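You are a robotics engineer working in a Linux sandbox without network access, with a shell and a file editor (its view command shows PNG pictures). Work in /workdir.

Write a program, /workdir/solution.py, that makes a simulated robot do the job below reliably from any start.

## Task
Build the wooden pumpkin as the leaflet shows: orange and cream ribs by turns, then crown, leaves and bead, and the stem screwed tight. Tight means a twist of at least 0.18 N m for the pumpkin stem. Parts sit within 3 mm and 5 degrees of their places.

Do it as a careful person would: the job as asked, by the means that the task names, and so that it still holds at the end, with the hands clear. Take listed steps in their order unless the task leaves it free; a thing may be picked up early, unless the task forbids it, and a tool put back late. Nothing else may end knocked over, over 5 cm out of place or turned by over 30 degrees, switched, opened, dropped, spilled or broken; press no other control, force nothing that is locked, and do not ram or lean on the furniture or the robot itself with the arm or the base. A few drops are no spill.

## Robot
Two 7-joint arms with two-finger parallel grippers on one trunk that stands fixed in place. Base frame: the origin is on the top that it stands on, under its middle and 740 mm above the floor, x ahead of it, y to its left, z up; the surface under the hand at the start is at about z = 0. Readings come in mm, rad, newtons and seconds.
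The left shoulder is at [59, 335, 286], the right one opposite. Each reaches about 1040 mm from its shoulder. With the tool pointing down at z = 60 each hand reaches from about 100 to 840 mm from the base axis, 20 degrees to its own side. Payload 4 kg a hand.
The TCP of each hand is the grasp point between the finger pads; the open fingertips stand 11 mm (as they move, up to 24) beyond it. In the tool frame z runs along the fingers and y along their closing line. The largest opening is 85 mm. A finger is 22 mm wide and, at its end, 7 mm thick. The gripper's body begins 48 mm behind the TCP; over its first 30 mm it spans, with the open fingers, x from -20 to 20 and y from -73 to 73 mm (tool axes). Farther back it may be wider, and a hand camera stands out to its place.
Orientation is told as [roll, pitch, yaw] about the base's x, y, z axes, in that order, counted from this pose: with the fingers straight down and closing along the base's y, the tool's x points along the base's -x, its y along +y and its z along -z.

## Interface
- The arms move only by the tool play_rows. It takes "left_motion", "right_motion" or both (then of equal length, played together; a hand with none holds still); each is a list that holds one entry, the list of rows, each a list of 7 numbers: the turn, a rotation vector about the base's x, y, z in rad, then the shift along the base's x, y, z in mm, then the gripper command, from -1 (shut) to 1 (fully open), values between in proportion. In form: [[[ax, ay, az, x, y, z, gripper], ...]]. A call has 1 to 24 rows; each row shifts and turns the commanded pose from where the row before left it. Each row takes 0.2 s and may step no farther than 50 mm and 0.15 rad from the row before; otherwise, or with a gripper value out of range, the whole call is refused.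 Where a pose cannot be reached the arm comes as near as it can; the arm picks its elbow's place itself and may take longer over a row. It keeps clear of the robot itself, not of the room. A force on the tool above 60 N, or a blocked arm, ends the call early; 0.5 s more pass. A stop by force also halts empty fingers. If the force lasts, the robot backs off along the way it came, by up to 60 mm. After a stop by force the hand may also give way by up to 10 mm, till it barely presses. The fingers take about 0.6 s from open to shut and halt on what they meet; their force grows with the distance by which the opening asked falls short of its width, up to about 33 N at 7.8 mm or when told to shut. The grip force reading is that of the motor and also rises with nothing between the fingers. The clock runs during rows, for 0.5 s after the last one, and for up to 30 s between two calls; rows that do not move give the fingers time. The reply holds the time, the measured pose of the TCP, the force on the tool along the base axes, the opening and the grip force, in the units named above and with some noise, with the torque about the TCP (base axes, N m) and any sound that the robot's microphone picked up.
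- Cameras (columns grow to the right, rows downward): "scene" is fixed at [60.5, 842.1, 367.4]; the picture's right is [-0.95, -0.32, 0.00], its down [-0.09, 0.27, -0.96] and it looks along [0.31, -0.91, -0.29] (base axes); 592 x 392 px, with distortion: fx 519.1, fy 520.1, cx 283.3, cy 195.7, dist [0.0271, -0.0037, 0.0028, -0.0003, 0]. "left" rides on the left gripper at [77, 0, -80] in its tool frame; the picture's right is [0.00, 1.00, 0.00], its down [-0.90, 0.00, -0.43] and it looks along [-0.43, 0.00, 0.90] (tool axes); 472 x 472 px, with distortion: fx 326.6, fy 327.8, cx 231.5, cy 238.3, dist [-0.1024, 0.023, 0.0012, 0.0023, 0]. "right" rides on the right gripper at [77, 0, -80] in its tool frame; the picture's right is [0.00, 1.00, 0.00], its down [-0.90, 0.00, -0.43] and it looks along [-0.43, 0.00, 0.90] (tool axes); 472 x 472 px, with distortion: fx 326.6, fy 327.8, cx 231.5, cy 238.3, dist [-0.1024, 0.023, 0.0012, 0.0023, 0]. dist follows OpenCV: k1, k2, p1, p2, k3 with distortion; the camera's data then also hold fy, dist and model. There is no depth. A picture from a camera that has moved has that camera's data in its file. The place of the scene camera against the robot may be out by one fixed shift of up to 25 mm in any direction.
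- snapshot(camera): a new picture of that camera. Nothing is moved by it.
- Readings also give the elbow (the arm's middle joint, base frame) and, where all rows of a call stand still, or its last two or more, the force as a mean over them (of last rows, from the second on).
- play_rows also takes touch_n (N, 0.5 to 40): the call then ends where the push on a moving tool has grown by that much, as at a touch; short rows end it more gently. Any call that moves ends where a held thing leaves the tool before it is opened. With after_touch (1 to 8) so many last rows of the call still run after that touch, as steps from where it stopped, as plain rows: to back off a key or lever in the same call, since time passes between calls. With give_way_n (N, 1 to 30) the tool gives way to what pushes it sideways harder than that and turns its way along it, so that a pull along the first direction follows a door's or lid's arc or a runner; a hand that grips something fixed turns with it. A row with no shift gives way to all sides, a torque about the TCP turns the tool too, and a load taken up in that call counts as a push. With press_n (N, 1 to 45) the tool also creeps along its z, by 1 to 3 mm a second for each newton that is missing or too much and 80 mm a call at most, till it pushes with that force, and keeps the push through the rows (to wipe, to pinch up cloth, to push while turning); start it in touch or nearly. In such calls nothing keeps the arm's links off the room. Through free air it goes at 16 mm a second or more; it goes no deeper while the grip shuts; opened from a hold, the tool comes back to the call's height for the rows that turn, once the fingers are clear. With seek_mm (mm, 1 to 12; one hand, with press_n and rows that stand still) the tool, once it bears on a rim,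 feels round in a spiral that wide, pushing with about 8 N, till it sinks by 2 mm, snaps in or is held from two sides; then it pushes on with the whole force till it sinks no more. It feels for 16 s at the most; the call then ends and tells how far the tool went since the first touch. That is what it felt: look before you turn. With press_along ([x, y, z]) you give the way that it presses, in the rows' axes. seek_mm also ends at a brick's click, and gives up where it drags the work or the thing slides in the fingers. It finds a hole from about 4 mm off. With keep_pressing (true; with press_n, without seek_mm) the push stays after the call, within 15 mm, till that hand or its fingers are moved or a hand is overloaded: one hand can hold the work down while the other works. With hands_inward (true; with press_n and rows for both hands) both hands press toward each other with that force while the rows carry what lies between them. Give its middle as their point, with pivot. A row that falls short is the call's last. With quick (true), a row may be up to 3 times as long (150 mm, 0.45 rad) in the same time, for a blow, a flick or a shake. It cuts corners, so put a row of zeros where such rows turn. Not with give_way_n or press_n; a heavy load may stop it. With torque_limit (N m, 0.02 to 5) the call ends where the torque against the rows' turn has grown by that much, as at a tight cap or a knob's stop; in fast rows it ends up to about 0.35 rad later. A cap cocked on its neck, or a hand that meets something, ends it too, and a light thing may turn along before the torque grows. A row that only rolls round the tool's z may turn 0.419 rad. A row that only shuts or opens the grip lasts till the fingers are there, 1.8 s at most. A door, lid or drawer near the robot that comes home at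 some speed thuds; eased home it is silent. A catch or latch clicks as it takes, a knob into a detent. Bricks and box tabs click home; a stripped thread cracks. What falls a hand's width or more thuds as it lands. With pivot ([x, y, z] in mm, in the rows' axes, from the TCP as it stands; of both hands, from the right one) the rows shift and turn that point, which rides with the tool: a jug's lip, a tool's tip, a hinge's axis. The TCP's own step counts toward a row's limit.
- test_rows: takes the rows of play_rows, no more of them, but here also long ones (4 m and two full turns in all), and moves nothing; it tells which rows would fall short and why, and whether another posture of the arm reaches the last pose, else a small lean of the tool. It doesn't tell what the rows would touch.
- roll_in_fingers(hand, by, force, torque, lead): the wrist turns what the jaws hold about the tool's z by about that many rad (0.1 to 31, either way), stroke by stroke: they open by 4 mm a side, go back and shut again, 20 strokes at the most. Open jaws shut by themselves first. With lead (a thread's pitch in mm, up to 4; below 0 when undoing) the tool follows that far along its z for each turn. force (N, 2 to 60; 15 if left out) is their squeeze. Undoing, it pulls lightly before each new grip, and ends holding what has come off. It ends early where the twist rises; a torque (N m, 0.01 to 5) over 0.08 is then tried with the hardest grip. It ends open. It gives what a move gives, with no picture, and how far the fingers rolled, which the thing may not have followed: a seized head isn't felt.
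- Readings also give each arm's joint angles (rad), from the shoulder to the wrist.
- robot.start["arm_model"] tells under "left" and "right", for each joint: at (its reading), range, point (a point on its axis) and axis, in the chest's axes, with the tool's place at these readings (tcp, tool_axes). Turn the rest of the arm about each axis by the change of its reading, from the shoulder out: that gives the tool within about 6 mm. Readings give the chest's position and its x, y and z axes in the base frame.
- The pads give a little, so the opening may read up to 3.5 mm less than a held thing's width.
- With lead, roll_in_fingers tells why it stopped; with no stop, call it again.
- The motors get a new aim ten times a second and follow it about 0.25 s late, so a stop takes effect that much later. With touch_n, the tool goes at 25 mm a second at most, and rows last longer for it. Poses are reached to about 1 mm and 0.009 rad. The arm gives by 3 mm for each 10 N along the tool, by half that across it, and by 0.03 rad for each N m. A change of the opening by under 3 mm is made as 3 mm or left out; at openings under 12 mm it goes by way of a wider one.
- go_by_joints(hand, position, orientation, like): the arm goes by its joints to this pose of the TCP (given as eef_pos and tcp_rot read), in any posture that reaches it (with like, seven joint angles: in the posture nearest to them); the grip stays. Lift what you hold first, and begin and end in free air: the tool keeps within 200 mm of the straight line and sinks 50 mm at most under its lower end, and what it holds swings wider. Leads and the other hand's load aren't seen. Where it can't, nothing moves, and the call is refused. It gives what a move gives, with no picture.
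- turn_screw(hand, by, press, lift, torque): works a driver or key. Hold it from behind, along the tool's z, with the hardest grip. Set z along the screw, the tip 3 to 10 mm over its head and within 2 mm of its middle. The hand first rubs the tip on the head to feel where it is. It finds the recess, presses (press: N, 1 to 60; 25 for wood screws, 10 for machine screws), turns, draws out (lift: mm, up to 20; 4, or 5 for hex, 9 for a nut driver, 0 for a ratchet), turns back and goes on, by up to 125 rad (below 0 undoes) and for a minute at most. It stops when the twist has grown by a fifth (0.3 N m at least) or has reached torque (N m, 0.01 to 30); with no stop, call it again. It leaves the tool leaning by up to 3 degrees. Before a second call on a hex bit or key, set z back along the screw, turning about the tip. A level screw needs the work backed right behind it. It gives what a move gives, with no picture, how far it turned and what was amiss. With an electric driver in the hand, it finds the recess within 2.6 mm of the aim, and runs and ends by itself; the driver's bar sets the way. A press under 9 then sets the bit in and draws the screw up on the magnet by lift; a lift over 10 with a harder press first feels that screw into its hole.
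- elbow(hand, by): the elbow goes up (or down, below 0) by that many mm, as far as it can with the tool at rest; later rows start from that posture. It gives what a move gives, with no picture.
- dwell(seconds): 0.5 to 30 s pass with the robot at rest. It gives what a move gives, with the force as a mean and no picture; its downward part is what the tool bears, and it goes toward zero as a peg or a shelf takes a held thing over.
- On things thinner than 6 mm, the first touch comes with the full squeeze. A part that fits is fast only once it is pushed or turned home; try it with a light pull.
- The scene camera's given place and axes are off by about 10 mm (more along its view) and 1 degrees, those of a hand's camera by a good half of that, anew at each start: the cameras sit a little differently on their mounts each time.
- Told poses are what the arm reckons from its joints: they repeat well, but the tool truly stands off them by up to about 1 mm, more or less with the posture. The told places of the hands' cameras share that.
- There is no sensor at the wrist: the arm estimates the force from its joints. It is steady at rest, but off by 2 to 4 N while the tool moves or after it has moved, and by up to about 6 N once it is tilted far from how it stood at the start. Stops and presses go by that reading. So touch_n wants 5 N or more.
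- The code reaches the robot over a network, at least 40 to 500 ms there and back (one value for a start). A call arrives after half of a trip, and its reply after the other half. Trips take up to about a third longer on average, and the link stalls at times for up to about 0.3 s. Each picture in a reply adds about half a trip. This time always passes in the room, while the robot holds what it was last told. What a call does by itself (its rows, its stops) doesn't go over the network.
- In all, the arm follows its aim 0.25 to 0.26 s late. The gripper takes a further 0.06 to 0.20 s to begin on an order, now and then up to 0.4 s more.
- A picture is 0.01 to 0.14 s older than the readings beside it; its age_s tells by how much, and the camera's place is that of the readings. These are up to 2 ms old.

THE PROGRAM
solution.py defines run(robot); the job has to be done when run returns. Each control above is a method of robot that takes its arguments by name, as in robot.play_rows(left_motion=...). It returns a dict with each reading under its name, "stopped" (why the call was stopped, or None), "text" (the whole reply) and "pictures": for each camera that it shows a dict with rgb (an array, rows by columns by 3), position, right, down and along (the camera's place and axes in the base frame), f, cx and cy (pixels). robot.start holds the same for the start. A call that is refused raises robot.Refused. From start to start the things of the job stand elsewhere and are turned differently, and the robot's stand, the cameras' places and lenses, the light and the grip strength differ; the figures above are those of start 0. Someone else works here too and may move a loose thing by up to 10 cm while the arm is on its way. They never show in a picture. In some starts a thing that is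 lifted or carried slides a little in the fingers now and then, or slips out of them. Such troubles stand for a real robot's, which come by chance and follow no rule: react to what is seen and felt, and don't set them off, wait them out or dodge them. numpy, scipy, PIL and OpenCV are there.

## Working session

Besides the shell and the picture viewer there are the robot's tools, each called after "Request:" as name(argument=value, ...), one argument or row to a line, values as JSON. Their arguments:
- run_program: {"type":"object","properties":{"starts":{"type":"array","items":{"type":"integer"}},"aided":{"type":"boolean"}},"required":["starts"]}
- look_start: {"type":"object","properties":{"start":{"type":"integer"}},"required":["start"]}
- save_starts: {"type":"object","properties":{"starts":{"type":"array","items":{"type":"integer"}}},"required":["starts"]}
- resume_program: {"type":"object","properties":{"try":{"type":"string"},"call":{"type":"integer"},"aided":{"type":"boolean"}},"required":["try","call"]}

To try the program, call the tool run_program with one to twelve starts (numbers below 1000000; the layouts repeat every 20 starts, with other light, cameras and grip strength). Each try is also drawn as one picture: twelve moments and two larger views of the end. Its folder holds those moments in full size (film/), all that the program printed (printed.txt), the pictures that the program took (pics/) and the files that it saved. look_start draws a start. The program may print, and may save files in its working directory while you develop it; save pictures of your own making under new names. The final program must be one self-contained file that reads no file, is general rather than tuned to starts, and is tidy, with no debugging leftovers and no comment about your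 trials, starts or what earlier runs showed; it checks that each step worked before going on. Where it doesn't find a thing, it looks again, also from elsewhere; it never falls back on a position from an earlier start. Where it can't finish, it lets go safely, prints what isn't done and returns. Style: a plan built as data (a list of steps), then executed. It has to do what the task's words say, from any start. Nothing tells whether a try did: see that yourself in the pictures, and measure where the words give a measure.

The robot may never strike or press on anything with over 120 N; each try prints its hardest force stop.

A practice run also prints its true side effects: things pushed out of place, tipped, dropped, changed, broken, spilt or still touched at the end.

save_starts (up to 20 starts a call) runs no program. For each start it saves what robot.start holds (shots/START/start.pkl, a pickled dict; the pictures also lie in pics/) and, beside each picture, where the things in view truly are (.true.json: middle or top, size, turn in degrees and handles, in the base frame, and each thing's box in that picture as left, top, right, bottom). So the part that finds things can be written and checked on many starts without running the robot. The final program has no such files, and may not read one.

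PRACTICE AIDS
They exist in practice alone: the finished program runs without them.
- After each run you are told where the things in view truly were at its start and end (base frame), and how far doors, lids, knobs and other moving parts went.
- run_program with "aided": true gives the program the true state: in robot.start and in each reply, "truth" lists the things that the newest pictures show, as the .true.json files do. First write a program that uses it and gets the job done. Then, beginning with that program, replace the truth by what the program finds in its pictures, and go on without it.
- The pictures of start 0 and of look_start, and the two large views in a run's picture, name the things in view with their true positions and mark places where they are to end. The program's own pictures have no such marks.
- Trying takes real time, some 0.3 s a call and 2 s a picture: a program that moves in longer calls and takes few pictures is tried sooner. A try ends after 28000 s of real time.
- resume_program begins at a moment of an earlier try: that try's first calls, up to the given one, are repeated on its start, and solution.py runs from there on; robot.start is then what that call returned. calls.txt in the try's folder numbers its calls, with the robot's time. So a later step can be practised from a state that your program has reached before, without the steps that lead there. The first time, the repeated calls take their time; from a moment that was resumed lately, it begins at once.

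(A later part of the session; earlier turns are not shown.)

```bash
cd /workdir && cat src/c_vision.py src/d_finding.py src/d_finding_loose.py
```

```text
# ------------------------------------------------------------------ pictures and edge fitting

class View:
    """One picture of a hand's camera. Its pose is the told one, corrected by how the camera sits on its mount."""

    def __init__(self, picture, hand):
        self.rgb, self.hand = picture["rgb"], hand
        self.told = np.eye(4)
        axes = np.column_stack([picture[name] for name in ("right", "down", "along")])
        self.told[:3, :3] = Rotation.from_matrix(axes).as_matrix()
        self.told[:3, 3] = picture["position"]
        self.focal = np.array([picture["f"], picture.get("fy", picture["f"])])
        self.centre = np.array([picture["cx"], picture["cy"]])
        self.dist = picture.get("dist", np.zeros(5))
        self.size = np.array(self.rgb.shape[1::-1])
        self.fingers = finger_shape(round(hand.width)), hand.pose

    def blurred(self, blur=0.7):
        return cv2.GaussianBlur(np.float32(self.rgb), (0, 0), blur)

    @property
    def pose(self):
        return self.told @ self.hand.mounting

    def pixels(self, points, pose=None):
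        """Where points of the base frame show; those out of sight land far outside the picture."""
        pose = self.pose if pose is None else pose
        local = (points - pose[:3, 3]) @ pose[:3, :3]
        depth = np.maximum(local[..., 2], 1e-3)
        x, y = np.clip(local[..., 0] / depth, -1.3, 1.3), np.clip(local[..., 1] / depth, -1.3, 1.3)
        k1, k2, p1, p2, k3 = self.dist
        r2 = x * x + y * y
        gain = 1 + r2 * (k1 + r2 * (k2 + r2 * k3))
        bent = np.stack([x * gain + 2 * p1 * x * y + p2 * (r2 + 2 * x * x),
                         y * gain + 2 * p2 * x * y + p1 * (r2 + 2 * y * y)], -1)
        return np.where(local[..., 2:] > 1, self.centre + self.focal * bent, -1000.0)

    def shows(self, pixels, border=0.0):
        return ((pixels >= border) & (pixels <= self.size - 1 - border)).all(-1)

    def sample(self, image, pixels):
        """The image's values at an array (rows, columns, 2) of pixel places."""
        return cv2.remap(image, pixels.astype(np.float32), None, cv2.INTER_LINEAR, borderMode=cv2.BORDER_REPLICATE)


def visible_edges(view, shape, pose, others):
    """The shape's outline and hole rims in this view: points (own frame), outward pixel normals, rim flags."""
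    edges, eye = shape.edges, view.pose[:3, 3]
    sight = unit(carry(inv(pose), eye) - edges.point)
    facing, other_facing = (sight * edges.face).sum(1), (sight * edges.other_face).sum(1)
    keep = np.where(edges.rim, facing > 0.3, (facing > 0) != (other_facing > 0))
    point, along, face, other_face, rim = (column[keep] for column in edges)
    placed = carry(pose, point)
    pixels = view.pixels(placed)
    keep = view.shows(pixels, 8) & ~shape.hides(pose, placed, eye, -0.6)
    lifted = placed + 3.0 * unit(eye - placed)
    for other, other_pose in [*others, view.fingers]:
        keep[keep] = ~other.hides(other_pose, lifted[keep], eye, 1.5)
    tangent = view.pixels(carry(pose, point + 0.5 * along)) - pixels
    keep &= norm(tangent, axis=1) > 0.25 * 0.5 * view.focal[0] / norm(eye - placed, axis=1)
    normal = unit(tangent[:, ::-1] * [1, -1])
    outward = np.where(rim[:, None], other_face, unit(face + other_face))
    normal *= np.sign(((view.pixels(carry(pose, point + 0.5 * outward)) - pixels) * normal).sum(1))[:, None]
    return point[keep], normal[keep], rim[keep]


def edge_strength(step, rim):
    """How well a colour step (outside less inside) stands for an edge: holes must be the darker side."""
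    light = step.mean(-1)
    return np.where(rim, np.maximum(-light, 0), np.sqrt(0.35 * light ** 2 + ((step - light[..., None]) ** 2).sum(-1)))


def pivoted(pose, middle, yaw):
    """The pose turned about the upright line through one of its points."""
    centre = carry(pose, middle)
    return shift(*centre) @ turn(z=yaw) @ shift(*-centre) @ pose


def nearby_poses(pose, middle, reach, swing, steps):
    """Poses on the bench within reach of this one and turned by up to swing; the middle one is the pose itself."""
    parts = np.linspace(-1, 1, 2 * steps + 1)
    turns = np.array([pivoted(pose, middle, yaw) for yaw in np.unique(swing * parts)])
    return (np.array([shift(reach * x, reach * y) for x in parts for y in parts])[:, None] @ turns).reshape(-1, 4, 4)


def steps_across(view, image, poses, points, outward):
    """For each pose and each point on the outline, the image's value just outside less that just inside."""
    pixels = view.pixels(carry(poses, points))
    return view.sample(image, pixels + outward) - view.sample(image, pixels - outward)


def best_pose(view, shape, poses, others, blur=1.5):
    """Of poses that lie close together, the one whose outline meets the most edges in the picture."""
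    point, normal, rim = visible_edges(view, shape, poses[len(poses) // 2], others)
    if len(point) < 12:
        return poses[len(poses) // 2]
    some, image = slice(None, None, max(1, len(point) // 300)), view.blurred(blur)
    strengths = (edge_strength(steps_across(view, image, batch, point[some], blur * normal[some]), rim[some])
                 for batch in np.array_split(poses, 1 + len(poses) // 200))
    return poses[np.concatenate([(strength / (strength + 10)).sum(1) for strength in strengths]).argmax()]


Matches = namedtuple("Matches", "point pixel normal weight reach tried")


def match_edges(view, shape, pose, others, within):
    """For each visible edge point, the picture's nearest strong edge within so many mm (or two pixels) across it."""
    point, normal, rim = visible_edges(view, shape, pose, others)
    if not len(point):
        return Matches(point, normal, normal, np.zeros(0), np.zeros(0), 0)
    placed = carry(pose, point)
    pixels = view.pixels(placed)
    reach = np.clip(within * view.focal[0] / norm(placed - view.pose[:3, 3], axis=1), 2, 14)[:, None]
    offsets = np.arange(-reach.max() - 1.5, reach.max() + 1.51, 0.25)
    lines = pixels[:, None] + offsets[:, None] * normal[:, None]
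    aside, image = normal[:, None, ::-1] * [0.8, -0.8], view.blurred()
    profile = sum(view.sample(image, lines + k * aside) for k in (-1, 0, 1)) / 3
    strength = edge_strength(4 * gaussian_filter1d(profile, 2.0, axis=1, order=1, mode="nearest"), rim[:, None])
    peaks = (strength >= np.roll(strength, 1, 1)) & (strength > np.roll(strength, -1, 1)) & (np.abs(offsets) <= reach)
    best = (peaks * strength * np.exp(-0.7 * (offsets / reach) ** 2)).argmax(1).clip(1, len(offsets) - 2)
    rows = np.arange(len(point))
    before, top, after = (strength[rows, best + k] for k in (-1, 0, 1))
    offset = offsets[best] + 0.125 * (before - after) / np.minimum(before - 2 * top + after, -1e-6)
    found = peaks[rows, best] & (top > 2.0)
    weight = top / (top + 5.0)
    return Matches(point[found], (pixels + offset[:, None] * normal)[found], normal[found],
                   weight[found], reach[found, 0], len(point))


def misfit(view, pose, matches, camera=None):
    """Pixel distances between the matched edges and the model at this pose."""
    return ((view.pixels(carry(pose, matches.point), camera) - matches.pixel) * matches.normal).sum(1)


Fit = namedtuple("Fit", "pose share count")


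def fit_pose(views, shape, pose, spread, others=(), axes=None, stages=(3.0, 2.0, 1.0, 0.0)):
    """Moves a shape till its edges meet those in the pictures.

    spread gives the expected error along and about the axes (the base's, through the shape's middle,
    unless a frame is given); zero keeps that freedom fixed. The result tells which share of the
    visible edge was found, and at how many points.
    """
    spread = np.asarray(spread, float)
    free = spread > 0
    axes = shift(*carry(pose, shape.middle)) if axes is None else axes
    start = inv(axes) @ pose

    def posed(amounts):
        change = np.zeros(6)
        change[free] = amounts * spread[free]
        return axes @ nudge(change) @ start

    def errors(amounts):
        moved = posed(amounts)
        return np.concatenate([4.0 * found.weight / found.reach * misfit(view, moved, found) for view, found in matched]
                              + [np.repeat(amounts, 9) / 3])

    amounts = np.zeros(free.sum())
    for within in stages:
        matched = [(view, match_edges(view, shape, posed(amounts), others, within)) for view in views]
        if free.any():
            amounts = least_squares(errors, amounts, loss="cauchy", max_nfev=25).x
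    pose = posed(amounts)
    close = sum(int((np.abs(misfit(view, pose, found)) < 1.2).sum()) for view, found in matched)
    return Fit(pose, close / max(1, sum(found.tried for _, found in matched)), close)


# ------------------------------------------------------------------ finding things by colour, as seen from above

# Colours against that of the bench top (see shades), each with how far it strays.
COLOURS = {
    "bench": ((0.0, 0.0, -0.15), (0.035, 0.04, 0.45)),
    "paper": ((0.13, 0.04, 0.4), (0.06, 0.07, 0.3)),
    "walnut": ((0.3, -0.1, -0.42), (0.08, 0.1, 0.4)),
    "bark": ((0.3, -0.11, -0.75), (0.1, 0.1, 0.35)),
    "beech": ((0.23, -0.16, 0.0), (0.07, 0.08, 0.45)),
    "cream": ((0.17, -0.08, 0.05), (0.05, 0.07, 0.45)),
    "orange": ((0.72, -0.52, -0.6), (0.2, 0.22, 0.5)),
    "yellow": ((0.3, -0.6, 0.0), (0.1, 0.2, 0.4)),
    "green": ((-0.04, -0.16, -0.35), (0.04, 0.05, 0.3)),
}
CELL = 4.0
GRID = np.stack(np.meshgrid(np.arange(-500, 1000, CELL), np.arange(-1000, 1000, CELL), [0.0]), -1)[:, :, 0]


def shades(view):
    """For each pixel the logarithms of red over green, of blue over green, and of green."""
    red, green, blue = np.log(view.blurred() + 4).transpose(2, 0, 1)
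    return np.dstack([red - green, blue - green, green])


def bench_tint(views):
    """The shade of the bench top in one camera's pictures: what prevails in front of the robot."""
    points, samples = GRID[norm(GRID - (300, 0, 0), axis=-1) < 250], []
    for view in views:
        pixels = view.pixels(points)
        samples.append(view.sample(shades(view), pixels[None])[0][view.shows(pixels)])
    samples = np.vstack(samples)
    tint = np.median(samples, 0)
    for _ in range(4):
        tint = np.median(samples[norm((samples - tint)[:, :2], axis=1) < 0.08], 0)
    return tint


def likeness(view, colours):
    """For each pixel, from 0 to 1, how well it matches one of these colours."""
    shade = shades(view) - view.hand.tint
    return np.max([0 * shade[..., 0], *(np.exp(-(((shade - middle) / spread) ** 2).sum(-1) ** 2 / 16)
                                        for middle, spread in map(COLOURS.get, colours))], 0)


def covered(view, known):
    """Which pixels show one of these shapes, or nearly."""
    mask = np.zeros(view.rgb.shape[:2], np.uint8)
    for shape, pose in known:
        for solid in shape.solids:
            rings = np.int32(view.pixels(carry(pose @ solid.frame, solid.rings())))
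            sides = np.stack([rings[:-1], rings[1:], np.roll(rings[1:], 1, 1), np.roll(rings[:-1], 1, 1)], 2)
            for face in (rings[0], rings[-1], *sides.reshape(-1, 4, 2)):
                if face.min() > -1000:
                    cv2.fillPoly(mask, [face], 1)
    return cv2.dilate(mask, np.ones((3, 3))) > 0


def colour_votes(view, colours, known):
    """For each pixel a vote (1: one of these colours, -1: the bench top) and its weight, nil where a known thing is."""
    vote = likeness(view, colours) - likeness(view, ["bench"])
    return np.float32(np.dstack([vote, 0.3 + 0.7 * np.abs(vote)]) * ~covered(view, [*known, view.fingers])[..., None])


def from_above(views, votes, height):
    """What the votes come to over each cell of the grid at this height, and their weight. Near pictures count more."""
    points, total = GRID + (0, 0, height), np.zeros((2, *GRID.shape[:2]), np.float32)
    for view, image in zip(views, votes):
        pixels = view.pixels(points)
        nearness = view.shows(pixels) * (500 / norm(points - view.pose[:3, 3], axis=-1)) ** 2
        total += nearness * view.sample(image, pixels).transpose(2, 0, 1)
    return total[0] / (total[1] + 0.1), total[1]


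def bench_outline(views):
    """The corners of the bench top, anticlockwise."""
    bare = from_above(views, [colour_votes(view, [], []) for view in views], 0)[0] < -0.3
    bare = cv2.morphologyEx(np.uint8(bare), cv2.MORPH_OPEN, np.ones((7, 7)))
    return anticlockwise(cv2.boxPoints(cv2.minAreaRect(np.float32(GRID[bare > 0, :2]))))


def sides_of(corners):
    """For each side of a convex outline its outward normal and its distance from the origin."""
    outward = unit(np.roll(corners, -1, 0) - corners)[:, ::-1] * [1, -1]
    return np.column_stack([outward, np.zeros(len(corners)), (corners * outward).sum(1)])


def depth_within(corners, points):
    sides = sides_of(corners)
    return (sides[:, 3] - points @ sides[:, :3].T).min(-1)


def rough_pose(layer, shape, resting, allowed):
    """The pose on the bench at which a shape is most of its colours and has most bench round it, and a score up to 1."""
    points = carry(resting, shape.points)
    reach, top = norm(points[:, :2], axis=1).max(), points[:, 2].max()
    gap = 2 + 0.06 * top
    half = int((reach + 3 * gap + 8) / CELL) + 1
    cells = CELL * np.stack(np.meshgrid(*[np.arange(-half, half + 1)] * 2, [0]), -1)[:, :, 0]
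    heights = np.arange(min(10, top / 2), min(top, 140), 40)
    distances = np.array([shape.distance(resting, cells + (0, 0, z)) for z in heights])
    ring = np.abs(distances.min(0) - 2 * gap - 4) < gap + 4
    stencils, best = np.float32([-1.0 * ring / ring.sum(), *((distances < 0) / (distances < 0).sum())]), (-1.0, None)
    for yaw in range(0, 360, 360 if shape in ROUND else 10):
        matrix = cv2.getRotationMatrix2D((half, half), -yaw, 1)
        around, *layers = (cv2.filter2D(layer(z), -1, cv2.warpAffine(stencil, matrix, stencil.shape))
                           for z, stencil in zip([0, *heights], stencils))
        score = np.sqrt(np.maximum(around, 0) * np.maximum(sum(layers), 0)) * allowed
        if score.max() > best[0]:
            best = score.max(), flat(*GRID.reshape(-1, 3)[score.argmax(), :2], radians(yaw)) @ resting
    return best


def snug_pose(views, votes, shape, pose, known):
    """Shifts and turns a pose till the shape's outline parts its colours from the bench. Gives a score and the pose."""
    size = norm(shape.high - shape.middle)
    for reach in size * np.array([0.3, 0.15, 0.15, 0.07, 0.03]):
        poses, scores = nearby_poses(pose, shape.middle, reach, (shape not in ROUND) * 1.5 * reach / size, 3), 0.0
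        for view, image in zip(views, votes):
            point, normal, rim = visible_edges(view, shape, pose, known)
            if (~rim).sum() > 10:
                scale = view.focal[0] / norm(carry(pose, shape.middle) - view.pose[:3, 3])
                blur, every = max(1.5, 0.3 * reach * scale), 1 + len(point) // 150
                image = cv2.GaussianBlur(image[..., 0], (0, 0), blur)
                steps = steps_across(view, image, poses, point[~rim][::every], blur * normal[~rim][::every])
                scores = scores - steps.sum(1) * every * scale
        pose = poses[np.argmax(scores)] if np.any(scores) else pose
    return np.max(scores), pose


def likely_pose(views, shape, colours, restings, known, allowed):
    """Where a thing most likely rests on the bench, by its colours. Gives a score up to 1 and the pose."""
    votes = [colour_votes(view, colours, known) for view in views]
    layer = lru_cache(lambda height: np.minimum(from_above(views, votes, height)[0], allowed))
    rough = [rough_pose(layer, shape, resting, allowed) for resting in restings]
    poses = [pivoted(pose, shape.middle, yaw) for _, pose in rough for yaw in (0, np.pi)[:1 if shape in ROUND else 2]]
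    snug = [snug_pose(views, votes, shape, pose, known) for pose in poses]
    return max(score for score, _ in rough), max(snug, key=lambda scored: scored[0])[1]


# ------------------------------------------------------------------ finding a part that lies anyhow

SPACE = np.stack(np.mgrid[-200:201:CELL, -200:201:CELL, -1:200:CELL], -1)


def stray_votes(view, colours, others):
    """For each pixel: 1 for these colours, -1 for the bench top. Other things (colours, shape, pose) account for theirs."""
    own, bench = likeness(view, colours), likeness(view, ["bench"])
    for shown, shape, pose in [*others, (COLOURS, *view.fingers)]:
        there = covered(view, [(shape, pose)])
        if there.any():
            own, bench = np.maximum(own - there * likeness(view, shown), 0), bench * ~there
    return cv2.GaussianBlur(np.float32(own - bench), (0, 0), 1.0)


def filled(views, votes, points):
    """How far the pictures agree that the part is at each of these points, up to 1. Low points are the likelier ones."""
    total, weight = 0.0, 0.6
    for view, image in zip(views, votes):
        pixels = view.pixels(points.reshape(len(points), -1, 3))
        nearness = view.shows(pixels) * np.minimum(330 / norm(points - view.pose[:3, 3], axis=-1), 1.2).reshape(len(points), -1) ** 2
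        vote = view.sample(image, pixels)
        total, weight = total + nearness * np.minimum(vote, 2 * vote), weight + nearness
    return (total / weight).reshape(points.shape[:-1]) - points[..., 2] / 700


def loose_poses(field, corner, shape):
    """The few poses, found by chance and climbing, at which a shape best fills a field over SPACE; and the best one's score."""
    chance = np.random.default_rng(0)
    inner = chance.uniform(shape.low, shape.high, (3000, 3))
    inner = inner[shape.distance(np.eye(4), inner) < -1][:60] - shape.middle
    size = norm(inner, axis=1).max()
    seeds = corner + CELL * np.argwhere(field >= 0.5 * field.max() - 0.01)
    turns = Rotation.random(30000, random_state=chance)
    middles = chance.choice(seeds, len(turns)) - turns.apply(chance.choice(inner, len(turns)))

    def scores(turns, middles, image):
        cells = (inner @ turns.as_matrix().transpose(0, 2, 1) + middles[:, None] - corner) / CELL
        return map_coordinates(image, cells.T, order=1, cval=-1).mean(0)

    for reach, count in ((6, 400), (4, 200), (3, 100), (2, 60), (1, 60)):
        image = gaussian_filter(np.maximum(field, -0.5 / reach), (reach - 1) / CELL)
        best = np.argsort(-scores(turns, middles, image))[:count]
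        turns, middles = turns[best], middles[best]
        for _ in range(8):
            parents = np.repeat(np.arange(count), 12)
            steps = chance.normal(size=(len(parents), 6)) * reach * np.tile(np.linspace(0, 1, 12), count)[:, None]
            turns, middles = Rotation.from_rotvec(steps[:, 3:] / size) * turns[parents], middles[parents] + steps[:, :3]
            found = scores(turns, middles, image).reshape(count, 12)
            best = 12 * np.arange(count) + found.argmax(1)
            turns, middles = turns[best], middles[best]
    poses = []
    for k in np.argsort(-found.max(1)):
        pose = shift(*middles[k]) @ turn(*turns[k].as_rotvec()) @ shift(*-shape.middle)
        if len(poses) < 4 and all(shape.distance(other, carry(pose, shape.points)).max() > 5 for other in poses):
            poses.append(pose)
    return found.max(), poses


def right_way_up(thing, pose):
    """Of the poses in which a part looks the same, the one that is most like its first way of resting."""
    if thing.shape is RIB:
        return pose
    alike = [turn(z=k * FLATS) for k in range(6)] if thing.shape is STEM else [np.eye(4), shift(z=thing.shape.high[2]) @ turn(x=np.pi)]
    return max((pose @ change for change in alike), key=lambda variant: variant[2, :3] @ thing.restings[0][2, :3])
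```

```bash
cd /workdir && cat src/e_arm.py src/f_grasps.py src/g_hand.py
```

```text
# ------------------------------------------------------------------ arms, obstacles and free ways

class Arm:
    """The kinematics of one arm. Postures are planned with the elbow straight above the arm's line."""

    def __init__(self, model, chest):
        rest, points, axes = chest.copy(), [], []
        for angle, point, axis in zip(model["at"], np.array(model["point"]), unit(np.array(model["axis"]))):
            points.append(carry(rest, point))
            axes.append(rest[:3, :3] @ axis)
            rest = rest @ shift(*point) @ turn(*(-angle * axis)) @ shift(*-point)
        self.shoulder = np.append(points[0][:2], points[1][2])
        self.lengths = np.diff([points[1][2], points[3][2], points[5][2], carry(rest, model["tcp"])[2]])
        self.signs = np.sign(np.sum(axes, axis=1))
        self.tool_turn = np.eye(4)
        self.tool_turn[:3, :3] = Rotation.from_matrix(rest[:3, :3] @ np.transpose(model["tool_axes"])).as_matrix()
        self.low, self.high = np.sort(np.array(model["range"]) * self.signs[:, None], axis=1).T
        self.low[3], self.low[5] = 0.3, 0.2

    def forward(self, joints):
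        """Tool poses, elbows and wrists for a stack of postures."""
        upper = Rotation.from_euler("ZYZ", joints[:, :3])
        lower = upper * Rotation.from_euler("YZ", joints[:, 3:5])
        hand = lower * Rotation.from_euler("YZ", joints[:, 5:])
        elbow = self.shoulder + upper.apply([0, 0, self.lengths[0]])
        wrist = elbow + lower.apply([0, 0, self.lengths[1]])
        poses = np.tile(np.eye(4), (len(joints), 1, 1))
        poses[:, :3, :3] = hand.as_matrix()
        poses[:, :3, 3] = wrist + hand.apply([0, 0, self.lengths[2]])
        return poses @ self.tool_turn, elbow, wrist

    def inverse(self, poses):
        """Postures for a stack of tool poses, and how many rad each keeps from the joints' ends."""
        upper, lower, hand = self.lengths
        reach = poses[:, :3, 3] - hand * poses[:, :3, 2] - self.shoulder
        cosine = ((reach ** 2).sum(1) - upper ** 2 - lower ** 2) / (2 * upper * lower)
        bend = np.arccos(np.clip(cosine, -1, 1))
        heading = np.arctan2(reach[:, 1], reach[:, 0])
        lean = (np.arctan2(norm(reach[:, :2], axis=1), reach[:, 2])
                - np.arctan2(lower * np.sin(bend), upper + lower * np.cos(bend)))
        forearm = Rotation.from_euler("ZY", np.column_stack([heading, lean + bend])).as_matrix()
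        rest = forearm.transpose(0, 2, 1) @ poses[:, :3, :3] @ self.tool_turn[:3, :3].T
        joints = np.column_stack([heading, lean, 0 * lean, bend, np.arctan2(rest[:, 1, 2], rest[:, 0, 2]),
                                  np.arccos(np.clip(rest[:, 2, 2], -1, 1)), np.arctan2(rest[:, 2, 1], -rest[:, 2, 0])])
        return joints, self.slack(joints)

    def slack(self, joints):
        return (np.minimum(joints - self.low, self.high - joints) - [0.2, 0, 0, 0, 0.3, 0.02, 0.15]).min(-1)

    def links(self, joints):
        """Tool poses, and the middles of balls (LINK_RADII) that cover the arm from the shoulder on."""
        poses, elbow, wrist = self.forward(joints)
        flange = poses[:, :3, 3] - 200 * poses[:, :3, 2]
        spans = [(self.shoulder, elbow, 8), (elbow, wrist, 6), (wrist, flange, 3)]
        return poses, np.stack([a + (b - a) * k / n for a, b, n in spans for k in range(1, n + 1)], 1)


LINK_RADII = np.array([52.0] * 7 + [60.0] + [50.0] * 5 + [52.0] + [42.0] * 3)
NO_POINTS = np.zeros((0, 3))

# What is around an arm: shapes with their poses, and the links of the other arm.
Around = namedtuple("Around", "shapes links")


class Thing:
    """Something on the bench. Its place is its pose on its support: the bench (None), a thing or a hand."""

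    def __init__(self, name, shape, colours, grasps=(), restings=(np.eye(4),)):
        self.name, self.shape, self.colours, self.grasps, self.restings = name, shape, colours, grasps, restings
        self.place = self.support = self.seat = None
        self.misses = 0

    def put(self, place, support=None):
        self.place, self.support = place, support

    @property
    def pose(self):
        if self.place is None or self.support is None:
            return self.place
        return None if self.support.pose is None else self.support.pose @ self.place

    @property
    def middle(self):
        return carry(self.pose, self.shape.middle)


class Room:
    """What the arms must keep clear of."""

    def __init__(self, arms, things):
        self.things = things
        self.fixed = [(TRUNK, np.eye(4))] + [(Shape(Solid(circle(49, 16), [0, arm.shoulder[2] + 50])),
                                              shift(*arm.shoulder[:2])) for arm in arms]
        self.bench, self.wall, self.unsure = None, None, []

    def on(self, support):
        return [thing for thing in self.things if thing.support is support]

    def placed(self, without=()):
        """Shapes and poses of the things that stand at a known place."""
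        return [(thing.shape, thing.pose) for thing in self.things if thing.pose is not None
                and thing not in without and (thing.support is None or thing.support in self.things)]

    def whole(self, thing):
        """The shape of a thing together with all that sits on it."""
        if not self.on(thing):
            return thing.shape
        return Shape(*thing.shape.solids,
                     *(solid.moved(part.place) for part in self.on(thing) for solid in part.shape.solids))

    def distance(self, points, obstacles, within):
        """Distance of points from the obstacles and the wall."""
        result = np.full(points.shape[:-1], 1e3) if self.wall is None else self.wall[3] - points @ self.wall[:3]
        low, high = points.reshape(-1, 3).min(0), points.reshape(-1, 3).max(0)
        for shape, pose in obstacles:
            middle = carry(pose, shape.middle)
            if norm(middle - np.clip(middle, low, high)) < norm(shape.high - shape.middle) + within:
                result = np.minimum(result, shape.distance(pose, points, within))
        return result

    def clearance(self, arm, joints, width, around, load=NO_POINTS):
        """The room round arm, hand and the load's points in each of these postures; big parts must leave more."""
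        poses, links = arm.links(joints)
        hand = hand_shape(round(width)).points
        spare = np.append(np.interp(-hand[:, 2], [0, 45, 110], [0, 3, 8]), np.zeros(len(load)))
        points = carry(poses, np.vstack([hand, load]))
        elbow, wrist = links[:, 7] - arm.shoulder, links[:, 13] - arm.shoulder
        stray = np.minimum(0.62 * norm(elbow[:, :2], axis=1), 0.75 * norm(np.cross(elbow, unit(wrist)), axis=1))
        rooms = [points[..., 2] + 8 - 2 * spare,
                 self.distance(points, around.shapes, 40) - spare,
                 self.distance(points, self.fixed, 40) - 6,
                 norm(points[:, ::5, None] - links[:, None, :6], axis=-1) - LINK_RADII[0] - 5,
                 np.minimum(self.distance(links, around.shapes, 100), links[..., 2]) - LINK_RADII - 12,
                 self.distance(links[:, 3:], self.fixed, 100) - LINK_RADII[3:] - 10,
                 self.distance(links[:, 7], [], 0) - stray - LINK_RADII[7],
                 norm(points[:, ::5, None] - around.links, axis=-1) - LINK_RADII - 22,
                 norm(links[:, :, None] - around.links, axis=-1) - LINK_RADII - LINK_RADII[:, None] - 25]
        return np.min([room.reshape(len(joints), -1).min(1) for room in rooms], 0)


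def joint_way(start, end):
    """How far it is between postures, each joint counting by how much it swings the hand."""
    return norm((end - start) * [1.5, 1.5, 1, 1.2, 1, 1, 0.4], axis=-1)


def joint_line(start, end, step=0.06):
    return np.linspace(start, end, 2 + int(joint_way(start, end) / step))


def pose_line(corners, step=12.0):
    """Poses along straight lines through these corner poses."""
    poses = [corners[0]]
    for start, end in zip(corners, corners[1:]):
        rotation, way = turn_between(start, end), end[:3, 3] - start[:3, 3]
        count = 1 + int(max(norm(way) / step, norm(rotation) / 0.08))
        for part in np.arange(1, count + 1) / count:
            pose = turn(*(part * rotation)) @ start
            pose[:3, 3] = start[:3, 3] + part * way
            poses.append(pose)
    return np.array(poses)


def stopovers(arm, start, goal):
    """Postures that a way may lead through: round both ends, near the line between them and high over it."""
    poses, _, wrists = arm.forward(np.array([start, goal]))
    raised = np.array([shift(*(pull * (arm.shoulder - wrist)[:2]), up) @ pose @ shift(z=-back)
                       for pose, wrist in zip(poses, wrists) for pull in (0.0, 0.15, -0.15)
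                       for up, back in ((70, 0), (0, 70), (150, 0), (70, 90), (260, 0))])
    beside = np.array([shift(*way, 35) @ pose for pose in poses for way in circle(55, 6)])
    joints, slack = arm.inverse(np.vstack([raised, beside]))
    chance = np.random.default_rng(0).uniform(size=(60, 7))
    high = start + (goal - start) * chance[:, :1]
    near = high[::2] + (chance[1::2] - 0.5) * [0.5, 0.5, 0, 0.5, 0.5, 0.5, 0.8]
    high[:, 0] += 1.4 * (chance[:, 1] - 0.5)
    high[:, 1] = chance[:, 2] * 0.9 - 0.3
    high[:, 3] = 1.1 + 0.9 * chance[:, 3] - 0.8 * high[:, 1]
    high[:, 4] *= chance[:, 4]
    high[:, 5] = np.minimum(np.pi - high[:, 1] - high[:, 3], 1.9)
    high[:, 6] = start[6] + (goal - start)[6] * chance[:, 6]
    return np.vstack([joints[slack > 0], near[arm.slack(near) > 0], high[arm.slack(high) > 0]])


def free_way(arm, start, goal, clearance, margin):
    """Corner postures of a clear way between two postures, or None. Near its ends it may have less room."""
    corners = np.vstack([start, goal, stopovers(arm, start, goal)])
    first, last = clearance(corners[:2]) - 1.5

    def clear(joints):
        needed = np.minimum(first + 25 * joint_way(start, joints), last + 25 * joint_way(goal, joints))
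        return clearance(joints) > np.minimum(needed, margin)

    @lru_cache(maxsize=None)
    def passable(one, other):
        line = joint_line(corners[one], corners[other])
        return all(clear(line[k::4]).all() for k in (2, 0, 1, 3) if k < len(line))

    if passable(0, 1):
        return [start, goal]
    corners = corners[clear(corners)]
    lengths = joint_way(corners[:, None], corners) + 0.3
    for _ in range(400):
        before, route = dijkstra(lengths, indices=1, return_predecessors=True)[1], [0]
        if before[0] < 0:
            break
        while route[-1] != 1:
            route.append(before[route[-1]])
        blocked = next((leg for leg in zip(route, route[1:]) if not passable(*leg)), None)
        if blocked is None:
            return list(corners[route])
        lengths[blocked] = lengths[blocked[::-1]] = np.inf
    return None


# ------------------------------------------------------------------ ways to hold each part

# A grasp: the tool's pose in the part's frame, the opening before and the width in the grip, a cost,
# and whether a part that is held like this can be fitted to the pumpkin.
Grasp = namedtuple("Grasp", "pose opening width cost fits")
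DOWN = np.diag([-1.0, 1.0, -1.0, 1.0])
LEANS = (0, 10, -10, 20, -20, 30, -30, 40, -40)

# Points on the middle of a rib's band, each with the band's slope there in degrees and its width.
RIB_STATIONS = [(50, 28.5, 8, 25), (63.2, 37.3, 35, 21), (75.7, 48.9, 51, 21), (84.4, 64.6, 70, 21), (88.2, 85.5, 90, 21),
                (84.8, 105.5, 109, 21), (25.1, 123.7, 0, 21)]

# How a rib and the stem lie on the bench.
RIB_LYING = [shift(z=3) @ turn(x=side * np.pi / 2) @ shift(-68, 0, -80) for side in (1, -1)]
STEM_LYING = shift(z=13) @ turn(y=radians(94)) @ shift(z=-22.5)


def edge_grasp(pose, x, y, heading, width, lean, flip, cost=0.0, fits=True):
    """Takes a thing that lies at this pose by its edges, around the point x, y, fingertips just off the top."""
    lean = radians(lean)
    corner = shift(x, y, 1.0) @ turn(z=heading) @ shift(x=-np.clip(12 * lean, -2, 2)) @ turn(y=lean)
    tool = corner @ shift(x=-np.clip(40 * lean, -8.5, 8.5)) @ DOWN @ shift(z=-fingertip(width)) @ flip
    return Grasp(inv(pose) @ tool, min(85, width + 20), width, cost + (lean / 0.3) ** 2, fits)


def face_grasp(x, z, lean, flip, depth, cost, fits):
    """Takes a rib by its faces, leaning in its plane, with the fingertips so deep past the point x, z."""
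    tool = shift(x, 0, z) @ turn(y=radians(lean)) @ DOWN @ shift(z=depth - fingertip(6)) @ flip
    return Grasp(tool, 20, 6, cost, fits)


@lru_cache(maxsize=None)
def rib_grasps():
    """By the faces at the top of the arch; or, to pass it on, anywhere along the band by its faces or its edges."""
    grasps = [face_grasp(68, 126, lean, flip, 12.3, (lean / 20) ** 2 + 1.5 * (flip is FLIPS[0]), True)
              for lean in (0, 10, -10, 20, -20, 30, 40) for flip in FLIPS]
    for x, z, slope, width in RIB_STATIONS:
        for lean, flip in itertools.product(range(0, 360, 20), FLIPS):
            grasp = face_grasp(x, z, lean, flip, 5, 1, False)
            if min(hand_shape(20).distance(grasp.pose @ shift(z=-back), RIB.points).min() for back in (0, 40, 80)) > 6:
                grasps.append(grasp)
        for pose in RIB_LYING:
            along = pose[:3, :3] @ [np.cos(radians(slope)), 0, np.sin(radians(slope))]
            grasps += [edge_grasp(pose, *carry(pose, (x, 0, z))[:2], np.arctan2(along[1], along[0]), width, lean, flip, 1, False)
                       for lean in LEANS[:7] for flip in FLIPS]
    return grasps


def disc_grasps(width):
    return [edge_grasp(np.eye(4), 0, 0, radians(heading), width, lean, FLIPS[0])
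            for heading in range(0, 360, 12) for lean in (*LEANS, 50, -50)]


def leaf_grasps(shape):
    """Across the eye, where the rod can't tip it; or, only to move it, across the blade or end to end."""
    outline = shape.solids[0].outline
    widest = outline[outline[:, 1].argmax()]
    holds = [(-2 * np.cos(heading), heading, 26, abs(heading), True) for heading in radians([0, 12, -12])]
    holds += [(widest[0] - 2, 0, 2 * widest[1], 0.0, False)]
    holds += [(shape.middle[0], np.pi / 2, np.ptp(outline[:, 0]), 2.0, False)] * int(np.ptp(outline[:, 0]) < 70)
    return [edge_grasp(np.eye(4), x, 0, heading, width, lean, flip, cost + 1.5 * fits * (flip is FLIPS[0]), fits)
            for x, heading, width, cost, fits in holds for lean in LEANS for flip in FLIPS]


def stem_grasps():
    """Along its axis, to screw it on; or from the side, leaning far enough to stand it up."""
    grasps = [Grasp(flat(0, 0, radians(heading), 24) @ DOWN @ shift(z=-fingertip(23)), 44, 23, 0.0, True)
              for heading in range(30, 360, 60)]
    return grasps + [edge_grasp(STEM_LYING, 10 - 0.17 * lean, 0, 0, 26, lean, flip, abs(lean) / 15 - (lean / 17) ** 2, False)
                     for lean in (*LEANS, 45, 50, 55, 60) for flip in FLIPS]


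def rod_grasps():
    """By the smooth part of the rod."""
    return [Grasp(flat(0, 0, radians(heading), 155) @ turn(y=radians(lean)) @ DOWN @ shift(z=-8), 32, 8, (lean / 20) ** 2, False)
            for heading in range(0, 360, 30) for lean in (0, 20, -20)]


# ------------------------------------------------------------------ driving one hand

GIVE = 0.3  # how far the arm yields to each newton


class Hand:
    """One arm with its gripper and its camera. The aim is the pose that the arm was last told to take."""

    def __init__(self, robot, side):
        self.robot, self.side = robot, side
        self.arm = Arm(robot.start["arm_model"][side], shift(*robot.start["chest position"]))
        self.load = self.grasp = None
        self.note(robot.start)
        self.aim, self.opening = self.pose, self.width
        self.camera = inv(self.pose) @ View(robot.start["pictures"][side], self).told
        self.mounting, self.calibrated = np.eye(4), False
        self.tint = self.rest = self.spare_rest = None

    def note(self, reply):
        reading = {key.partition("_")[2]: value for key, value in reply.items() if key.startswith(self.side)}
        self.pose = shift(*reading["eef_pos"])
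        self.pose[:3, :3] = Rotation.from_euler("xyz", reading["tcp_rot"]).as_matrix() @ DOWN[:3, :3]
        self.width, self.joints, self.elbow = reading["width"], reading["joint angles"], np.array(reading["elbow"])
        self.force, self.moment = np.array(reading["wrist_force"]), np.array(reading["moment"])
        self.reply = reply
        if self.load and not self.opening and (self.width < self.grasp.width / 2 or "left the tool" in str(reply["stopped"])):
            thing, self.load, self.aim = self.load, None, self.pose
            thing.put(thing.pose)
            raise Lost(thing)
        return reply["stopped"]

    @property
    def posture(self):
        return self.arm.inverse(self.pose[None])[0][0]

    def rows(self, poses):
        command = float(np.clip(self.opening / 42.5 - 1, -1, 1))
        return [[*turn_between(start, end).tolist(), *(end - start)[:3, 3].tolist(), command]
                for start, end in zip([self.aim, *poses], poses)]

    def play(self, poses, **options):
        """Goes through these poses, one a row. Tells why it stopped early, if it did."""
        for first in range(0, len(poses), 24):
            some = poses[first:first + 24]
            stopped = self.note(self.robot.play_rows(**{self.side + "_motion": [self.rows(some)]}, **options))
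            if stopped:
                line = pose_line([self.aim, *some], 0.2)
                nearest = min(line, key=lambda pose: apart(pose, self.pose))
                self.aim = nearest if apart(nearest, self.pose) < 3 else self.pose
                return stopped
            self.aim = some[-1] if apart(some[-1], self.pose) < 8 else self.pose
        return None

    def move(self, *corners, step=20.0, **options):
        return self.play(pose_line([self.aim, *corners], step)[1:], **options)

    def glide(self, *corners, **options):
        """A move that is meant to meet nothing."""
        if stopped := self.move(*corners, **options):
            raise Failed(stopped)

    def press(self, poses, force, **options):
        """Goes through these poses while it pushes down, and takes the push off again."""
        stopped = self.play(poses, press_n=force, press_along=[0, 0, -1], **options)
        self.aim = self.pose if stopped else shift(z=-GIVE * force) @ self.pose
        self.play([self.pose])

    def grip(self, opening):
        self.opening = opening
        self.play([self.aim])

    def follow(self, way):
        """Goes along straight lines in joint space through these postures."""
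        poses = []
        for start, end in zip(way, way[1:]):
            line = self.arm.forward(joint_line(start, end, 0.008))[0]
            rows = np.cumsum([0] + [max(norm((b - a)[:3, 3]) / 40, norm(turn_between(a, b)) / 0.125)
                                    for a, b in zip(line, line[1:])])
            marks = np.linspace(0, rows[-1], 2 + int(rows[-1]))
            poses += [line[np.abs(rows - mark).argmin()] for mark in marks]
        return self.play(poses)

    @property
    def twisted(self):
        """Whether the arm has strayed from the kind of posture that the plans reckon with."""
        return abs(self.joints[2]) > 1.4 or norm(self.arm.forward(self.posture[None])[1][0] - self.elbow) > 170

    def swing_to(self, pose):
        """Goes to a pose high in free air by the joints, ending with the elbow up."""
        angles = Rotation.from_matrix(pose[:3, :3] @ DOWN[:3, :3]).as_euler("xyz")
        like = self.arm.inverse(pose[None])[0][0] * self.arm.signs
        self.note(self.robot.go_by_joints(hand=self.side, position=pose[:3, 3].tolist(),
                                          orientation=angles.tolist(), like=like.tolist()))
        self.aim = pose if apart(pose, self.pose) < 5 else self.pose

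    def wait(self, seconds=0.5):
        self.note(self.robot.dwell(seconds=seconds))

    def look(self):
        self.wait()
        if apart(self.aim, self.pose) > 2.5:
            self.aim = self.pose
        return View(self.robot.snapshot(camera=self.side)["pictures"][self.side], self)
```

```bash
cd /workdir && cat src/h_moving.py src/i_watching.py
```

```text
# ------------------------------------------------------------------ the shop, and moving about in it

class Shop:
    """The robot, the kit and what is known of where everything is."""

    def __init__(self, robot):
        self.robot = robot
        self.hands = [Hand(robot, side) for side in ("left", "right")]
        self.working = self.hands[0]
        things = [Thing("leaflet", LEAFLET, ["paper"]), Thing("base", BASE, ["walnut"], rod_grasps()),
                  Thing("crown", CROWN, ["walnut"], disc_grasps(66)), Thing("bead", BEAD, ["beech"], disc_grasps(28)),
                  Thing("large leaf", LARGE_LEAF, ["green"], leaf_grasps(LARGE_LEAF)),
                  Thing("small leaf", SMALL_LEAF, ["yellow"], leaf_grasps(SMALL_LEAF)),
                  Thing("stem", STEM, ["bark"], stem_grasps(), [STEM_LYING, np.eye(4)])]
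        for colour, shown in (("orange", ["orange"]), ("cream", ["cream", "beech"])):
            things.append(rack := Thing(f"{colour} rack", RACK, shown))
            for number, seat in enumerate(RACK_SEATS, 1):
                things.append(rib := Thing(f"{colour} rib {number}", RIB, [colour], rib_grasps(), RIB_LYING))
                rib.put(seat, rack)
        self.things = {thing.name: thing for thing in things}
        self.base = self.things["base"]
        self.room = Room([hand.arm for hand in self.hands], things)

    def other(self, hand):
        return self.hands[hand is self.hands[0]]

    def around(self, hand, without=(), posture=None):
        """What a hand must keep clear of. The other arm rests, unless it holds something or has a posture given."""
        other = self.other(hand)
        if posture is None:
            posture = other.posture if other.load and other.load not in without else other.rest
        (tool,), (links,) = other.arm.links(posture[None])
        shapes = self.room.placed(without) + self.room.unsure + [(hand_shape(round(other.width)), tool)]
        if other.load and other.load not in without:
            shapes.append((other.load.shape, tool @ other.load.place))
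        return Around(shapes, links)


def choose_rests(shop):
    """Gives each arm a folded posture, as far to its own side as the wall allows.

    An arm that stands by the wall must not lean back, as its elbow may then swing to any side.
    As it has to rest over the work, it gets a spare posture too.
    """
    for hand in shop.hands:
        outward, around = np.sign(hand.arm.shoulder[1]), Around([], np.full((len(LINK_RADII), 3), 1e4))
        cramped = shop.room.distance(hand.arm.shoulder[None], [], 0)[0] < 260
        if cramped:
            hand.arm.low[1] = 0.06
        radius, height, enough = (340, 510, 20) if cramped else (270, 430, 35)
        poses = np.array([flat(*hand.arm.shoulder[:2], outward * radians(heading))
                          @ flat(radius, 0, outward * np.pi / 2, height) @ DOWN for heading in range(60, -66, -5)])
        postures = hand.arm.inverse(poses)[0]
        room = shop.room.clearance(hand.arm, postures, 85, around)
        hand.rest = postures[np.argmax(room > min(room.max() - 5, enough))]
        hand.spare_rest = postures[-1] if cramped else hand.rest


def carried_points(hand):
    """Points in the tool's frame that stand for the load, as it is and after sliding a little."""
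    if hand.load is None:
        return np.array([[0, side * hand.width / 2, 42.0] for side in (-1, 0, 1)])
    points = carry(hand.load.place, hand.load.shape.points)
    return np.vstack([points, points[::3] + [0, 0, 10]])


def go(shop, hand, goal):
    """Takes the hand by a clear way to a posture, with the other arm where it is; if need be, by way of its rest."""
    around, load = shop.around(hand, posture=shop.other(hand).posture), carried_points(hand)
    clearance = partial(shop.room.clearance, hand.arm, width=hand.width, around=around, load=load)
    for tries_left in (3, 2, 1, 0):
        if apart(hand.pose, hand.arm.forward(goal[None])[0][0]) < 5:
            return
        routes = ([free_way(hand.arm, *leg, clearance, margin) for leg in zip(stops, stops[1:])]
                  for stops in ([hand.posture, goal], [hand.posture, hand.rest, goal]) for margin in (20, 11, 5))
        legs = next((legs for legs in routes if all(legs)), None)
        if legs is None or not tries_left:
            raise NoWay(f"the {hand.side} hand has no clear way")
        if stopped := hand.follow(sum(legs, [])):
            raise Failed(stopped)
        if tries_left < 3:
            hand.aim = hand.pose


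def rest(shop, hand):
    go(shop, hand, hand.rest)
    if hand.twisted:
        with suppress(shop.robot.Refused):
            hand.swing_to(hand.aim)


def travel(shop, hand, pose):
    """Takes the hand to a pose. The other arm first gets out of the way, unless it holds something."""
    if shop.other(hand).load is None:
        rest(shop, shop.other(hand))
        shop.working = hand
    if hand.twisted and hand.load is None:
        rest(shop, hand)
    go(shop, hand, hand.arm.inverse(pose[None])[0][0])


def room_along(shop, hand, corners, width, around, load=NO_POINTS):
    """The clearance of a hand that goes straight through these poses; below zero if it can't."""
    joints, slack = hand.arm.inverse(pose_line(corners, 15.0))
    if slack.min() < 0 or np.abs(np.diff(joints, axis=0)).max(initial=0) > 0.6:
        return -1.0
    return shop.room.clearance(hand.arm, joints, width, around, load).min()


def effort(hand, poses):
    """How awkward each of these poses is for the hand, infinite if it is out of reach; and the postures."""
    joints, slack = hand.arm.inverse(poses)
    stretch = norm(poses[:, :2, 3] - hand.arm.shoulder[:2], axis=1)
    lowest = carry(poses, [(102, 0, -85), (-57, 0, -86), (0, 0, -200)])[..., 2].min(1)
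    cost = 4 * np.maximum(0.3 - slack, 0) + (np.maximum(stretch - 400, 0) / 200) ** 2 + 12 * np.maximum(np.abs(joints[:, 0]) - 2.1, 0)
    return np.where((slack > 0.02) & (lowest > 9), cost, np.inf), joints


VIEW_LEANS = np.array([(forward, aside) for _ in range(18) for forward in (-40, -20, 0, 20, 40) for aside in (-20, 0, 20)])
VIEW_TURNS = np.array([turn(z=radians(20 * (k // 15))) @ turn(radians(aside), radians(forward)) @ DOWN
                       for k, (forward, aside) in enumerate(VIEW_LEANS)])


def leaning(lean=(0, 0), unlike=()):
    """The wish for a view with the tool leaning about so, and from another side than in the given views."""
    def cost(cameras):
        likeness = [np.exp(-(norm(cameras[:, :3, :3] - view.told[:3, :3], axis=(1, 2)) / 1.2) ** 2) for view in unlike]
        return norm(VIEW_LEANS - lean, axis=1) / 15 + 2.5 * sum(likeness)
    return cost


def viewpoints(shop, hand, point, distance, wish, without):
    """The best clear poses from which a hand sees a point, each with its cost."""
    cameras, poses = VIEW_TURNS @ hand.camera, VIEW_TURNS.copy()
    eyes = point - distance * cameras[:, :3, :3] @ unit(np.array([0, -0.15, 1]))
    poses[:, :3, 3] = eyes - cameras[:, :3, 3]
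    costs, joints = effort(hand, poses)
    costs += wish(cameras) + 0.5 * joint_way(joints, hand.posture) + (hand is not shop.working)
    spots = point + np.array([(0, 0, 8), (25, 0, 8), (-25, 0, 8), (0, 25, 8), (0, -25, 8)])
    screens, around, found = shop.room.placed(without) + shop.room.fixed, shop.around(hand), []
    for k in np.argsort(costs)[:np.isfinite(costs).sum()]:
        if sum(cost < costs[k] for cost, *_ in found) >= 3:
            break
        if shop.room.clearance(hand.arm, joints[k:k + 1], hand.width, around, carried_points(hand))[0] > 15:
            hidden = np.any([shape.hides(place, spots, eyes[k], 2.0) for shape, place in screens], 0).mean()
            way = shop.room.clearance(hand.arm, joint_line(hand.posture, joints[k], 0.5), hand.width, around)
            found.append((costs[k] + 6 * hidden + max(-way.min(), 0) / 25, hand, poses[k]))
    return found


def look_at(shop, point, distance, wish=leaning(), hands=None, without=()):
    """Takes a picture of a point from a clear place, with a free hand."""
    options = [option for hand in hands or [hand for hand in shop.hands if hand.load is None]
               for option in viewpoints(shop, hand, point, distance, wish, without)]
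    for _, hand, pose in sorted(options, key=lambda option: option[0])[:4]:
        with suppress(NoWay):
            travel(shop, hand, pose)
            return hand.look()
    raise NoWay("no hand can look there")


# ------------------------------------------------------------------ measuring where things are

def family(shop, thing):
    return [thing, *shop.room.on(thing)]


def in_the_way(shop, thing):
    """Everything else that may hide a thing."""
    held = [(hand.load.shape, hand.load.pose) for hand in shop.hands if hand.load not in (None, thing)]
    held += [(finger_shape(round(hand.width)), hand.pose) for hand in shop.hands if hand.load is thing]
    return shop.room.placed(family(shop, thing)) + shop.room.fixed + held


def fit_on_bench(shop, thing, view, reach=0.0, swing=0.0):
    """Fits a thing that rests on the bench to a picture, first searching that far round its last known pose."""
    shape, others, pose = shop.room.whole(thing), in_the_way(shop, thing), thing.pose
    if thing.shape in (BASE, RACK):
        pose = level(pose)
        spread = (3, 3, 1, 0.003, 0.003, 0.05) if view.hand.calibrated else (8, 8, 8, 0.02, 0.02, 0.1)
    else:
        spread = (3, 3, 0, 0, 0, 0.1 * (shape not in ROUND))
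    if reach:
        poses = nearby_poses(pose, shape.middle, reach, swing * (spread[5] > 0), int(reach / 1.7))
        pose = best_pose(view, shape, poses, others)
    return fit_pose([view], shape, pose, spread, others)


def seen(fit):
    return fit.share > 0.5 and fit.count >= 25


def calibrate(shop, hand):
    """Finds how the hand's camera sits on its mount, from pictures of the base from several sides."""
    base, first, views, matches = shop.base, level(shop.base.pose), [], []

    def errors(guess):
        pose, mounting = first @ flat(*guess[:3]), nudge(guess[3:])
        return np.concatenate([found.weight * misfit(view, pose, found, view.told @ mounting)
                               for view, found in zip(views, matches)] + [guess / [30, 30, 1, 3, 3, 3, 0.005, 0.005, 0.005]])

    hand.grip(85)
    guess, hand.mounting = np.zeros(9), np.eye(4)
    for lean, distance in [((0, 0), 290), ((-20, 0), 250), ((0, 20), 240), ((20, 0), 250), ((0, -20), 290), ((-20, 0), 240)]:
        view = look_at(shop, carry(base.pose, (0, 0, 60)), distance, leaning(lean, views), [hand], [base])
        fit = fit_on_bench(shop, base, view, 26, SLOT_ANGLE / 2)
        log("   calibrate", hand.side, round(fit.share, 2), fit.count, fit.pose[:3, 3])
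        if not seen(fit):
            raise Lost(base)
        pose = fit.pose @ turn(z=SLOT_ANGLE * round(wrap(yaw_of(base.pose) - yaw_of(fit.pose)) / SLOT_ANGLE))
        views.append(view)
        matches.append(match_edges(view, BASE, pose, in_the_way(shop, base), 0))
        for tolerance in (5.0, 0.6):
            result = least_squares(errors, guess, loss="soft_l1", f_scale=tolerance, x_scale="jac")
            guess = result.x
        base.put(first @ flat(*guess[:3]))
        hand.mounting = nudge(guess[3:])
    log("   mounting", guess[3:6], 1000 * guess[6:], np.quantile(np.abs(result.fun), 0.8))
    if np.quantile(np.abs(result.fun), 0.8) > 1.2:
        raise Failed("the pictures of the base do not agree")
    hand.calibrated = True


def measure(shop, thing, view):
    """Takes the pose of a thing on the bench from a close picture."""
    fit = fit_on_bench(shop, thing, view, 8 * (thing.shape not in (BASE, RACK)), 0.15)
    log("   measure", thing.name, round(fit.share, 2), fit.count, (inv(thing.pose) @ fit.pose)[:3, 3], 1000 * turn_between(thing.pose, fit.pose))
    if not seen(fit):
        raise Lost(thing)
    thing.put(fit.pose)


def sits(shop, thing, view):
    """Whether a part is to be seen in its seat. A leaf may droop and be turned there; its turn is noted."""
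    loose, seat, others = thing.shape in LEAVES, thing.seat.pose, in_the_way(shop, thing)
    if loose:
        fit = max((fit_pose([view], thing.shape, seat @ turn(z=yaw) @ turn(y=droop), (1, 1, 3, 0.04, 0.2, 0.1), others, seat)
                   for yaw in (0, -0.15, 0.15, -0.3, 0.3) for droop in (0, 0.14)), key=lambda fit: fit.count)
    else:
        fit = fit_pose([view], thing.shape, seat, (1, 1, 3, 0.03, 0.03, 0.03), others)
    off = inv(seat) @ fit.pose
    log("   sits", thing.name, round(fit.share, 2), fit.count, carry(off, thing.shape.middle) - thing.shape.middle, 1000 * turn_between(np.eye(4), off), true_offset(shop, None, thing.seat.pose, thing))
    if loose:
        thing.put(thing.seat.place @ turn(z=yaw_of(off)), thing.seat.support)
    point = np.zeros(3) if loose else thing.shape.middle
    return fit.share > 0.72 and fit.count >= 20 and abs((carry(off, point) - point)[2]) < 3.5


def fit_in_hand(shop, hand, view, spread, search=False):
    """Fits the hand's load to a picture; the search covers the ways in which it can slide between the pads."""
    thing, pads = hand.load, hand.pose @ shift(z=fingertip(hand.width) - 8)
    pose, others = thing.pose, in_the_way(shop, thing)
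    if search:
        for reach in (24, 5):
            parts = np.linspace(-reach, reach, 17)
            poses = np.array([shift(x, 0, z) @ turn(y=angle) for x, z, angle in itertools.product(parts, parts, parts / 65)])
            pose = best_pose(view, thing.shape, pads @ poses @ inv(pads) @ pose, others, 1 + reach / 12)
    fit = fit_pose([view], thing.shape, pose, spread, others, pads)
    change = inv(pads) @ fit.pose @ inv(thing.pose) @ pads
    log("   hold", thing.name, round(fit.share, 2), fit.count, change[:3, 3], 1000 * turn_between(np.eye(4), change), "width", hand.width, true_offset(shop, hand, fit.pose))
    return fit


def edge_on(hand):
    """Whether the hand holds a rib by its faces, so that its own camera sees only the rib's edge."""
    return hand.load.shape is RIB and abs(hand.load.place[1, 1]) > 0.9


def check_hold(shop, hand, view):
    """Corrects the load's pose in the fingers from the hand's own picture. Tells whether that was enough.

    Of a rib's edge only the lean and the offset across its plane are trusted; a slide within it is merely noticed.
    """
    thing = hand.load
    if edge_on(hand):
        fit = fit_in_hand(shop, hand, view, (2, 1, 2, 0.003, 0, 0.003))
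        enough = fit.share > 0.5 and norm(carry(fit.pose, thing.shape.middle) - thing.middle) < 3.2
        fit = fit_in_hand(shop, hand, view, (0, 1, 0, 0.003, 0, 0.003))
    else:
        fit = fit_in_hand(shop, hand, view, (2, 1, 1, 0.015, 0.04, 0.05))
        if fit.share < 0.75:
            searched = fit_in_hand(shop, hand, view, (3, 1, 3, 0.015, 0.1, 0.1), True)
            fit = searched if searched.share > fit.share + 0.08 else fit
        enough = seen(fit)
    if seen(fit):
        thing.put(inv(hand.pose) @ fit.pose, hand)
    return enough


def look_from_side(shop, hand):
    """Measures with the other hand's camera how the load has slid, against the pads in the same picture."""
    def face_on(cameras):
        facing = np.abs(cameras[:, :3, 2] @ hand.pose[:3, 1])
        return np.where(facing > 0.72, 8 - 8 * facing, np.inf)

    thing, other = hand.load, shop.other(hand)
    view = look_at(shop, thing.middle, 230, face_on, [other])
    hand.wait()
    fit = fit_in_hand(shop, hand, view, (3, 1.5, 3, 0, 0.1, 0), True)
    tool = hand.pose @ shift(y=hand.pose[:3, 1] @ (carry(fit.pose, thing.shape.middle) - thing.middle))
    pads = fit_pose([view], pad_shape(hand.width), tool, (2, 0, 2, 0, 0, 0),
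                    [(thing.shape, fit.pose), (knuckle_shape(hand.width), tool)], tool)
    log("   side pads", round(pads.share, 2), pads.count, (inv(hand.pose) @ pads.pose)[:3, 3])
    rest(shop, other)
    if not seen(fit):
        raise NoWay(f"the {thing.name} is not to be seen from the side")
    thing.put(inv(pads.pose if pads.share > 0.5 and pads.count > 15 else tool) @ fit.pose, hand)


def look_over_load(shop, hand):
    """Has the other hand look at the load: where it is, else held up in front of the robot."""
    try:
        look_from_side(shop, hand)
    except NoWay:
        here, poses = hand.aim, np.array([flat(400, 0, radians(yaw), 340) @ DOWN for yaw in range(0, 360, 30)])
        costs = effort(hand, poses)[0] + 3 * np.abs(poses[:, 1, 0])
        travel(shop, hand, poses[costs.argmin()])
        with suppress(NoWay):
            look_from_side(shop, hand)
        travel(shop, hand, here)


def know_hold(shop, hand, view):
    if not check_hold(shop, hand, view):
        look_over_load(shop, hand)
```

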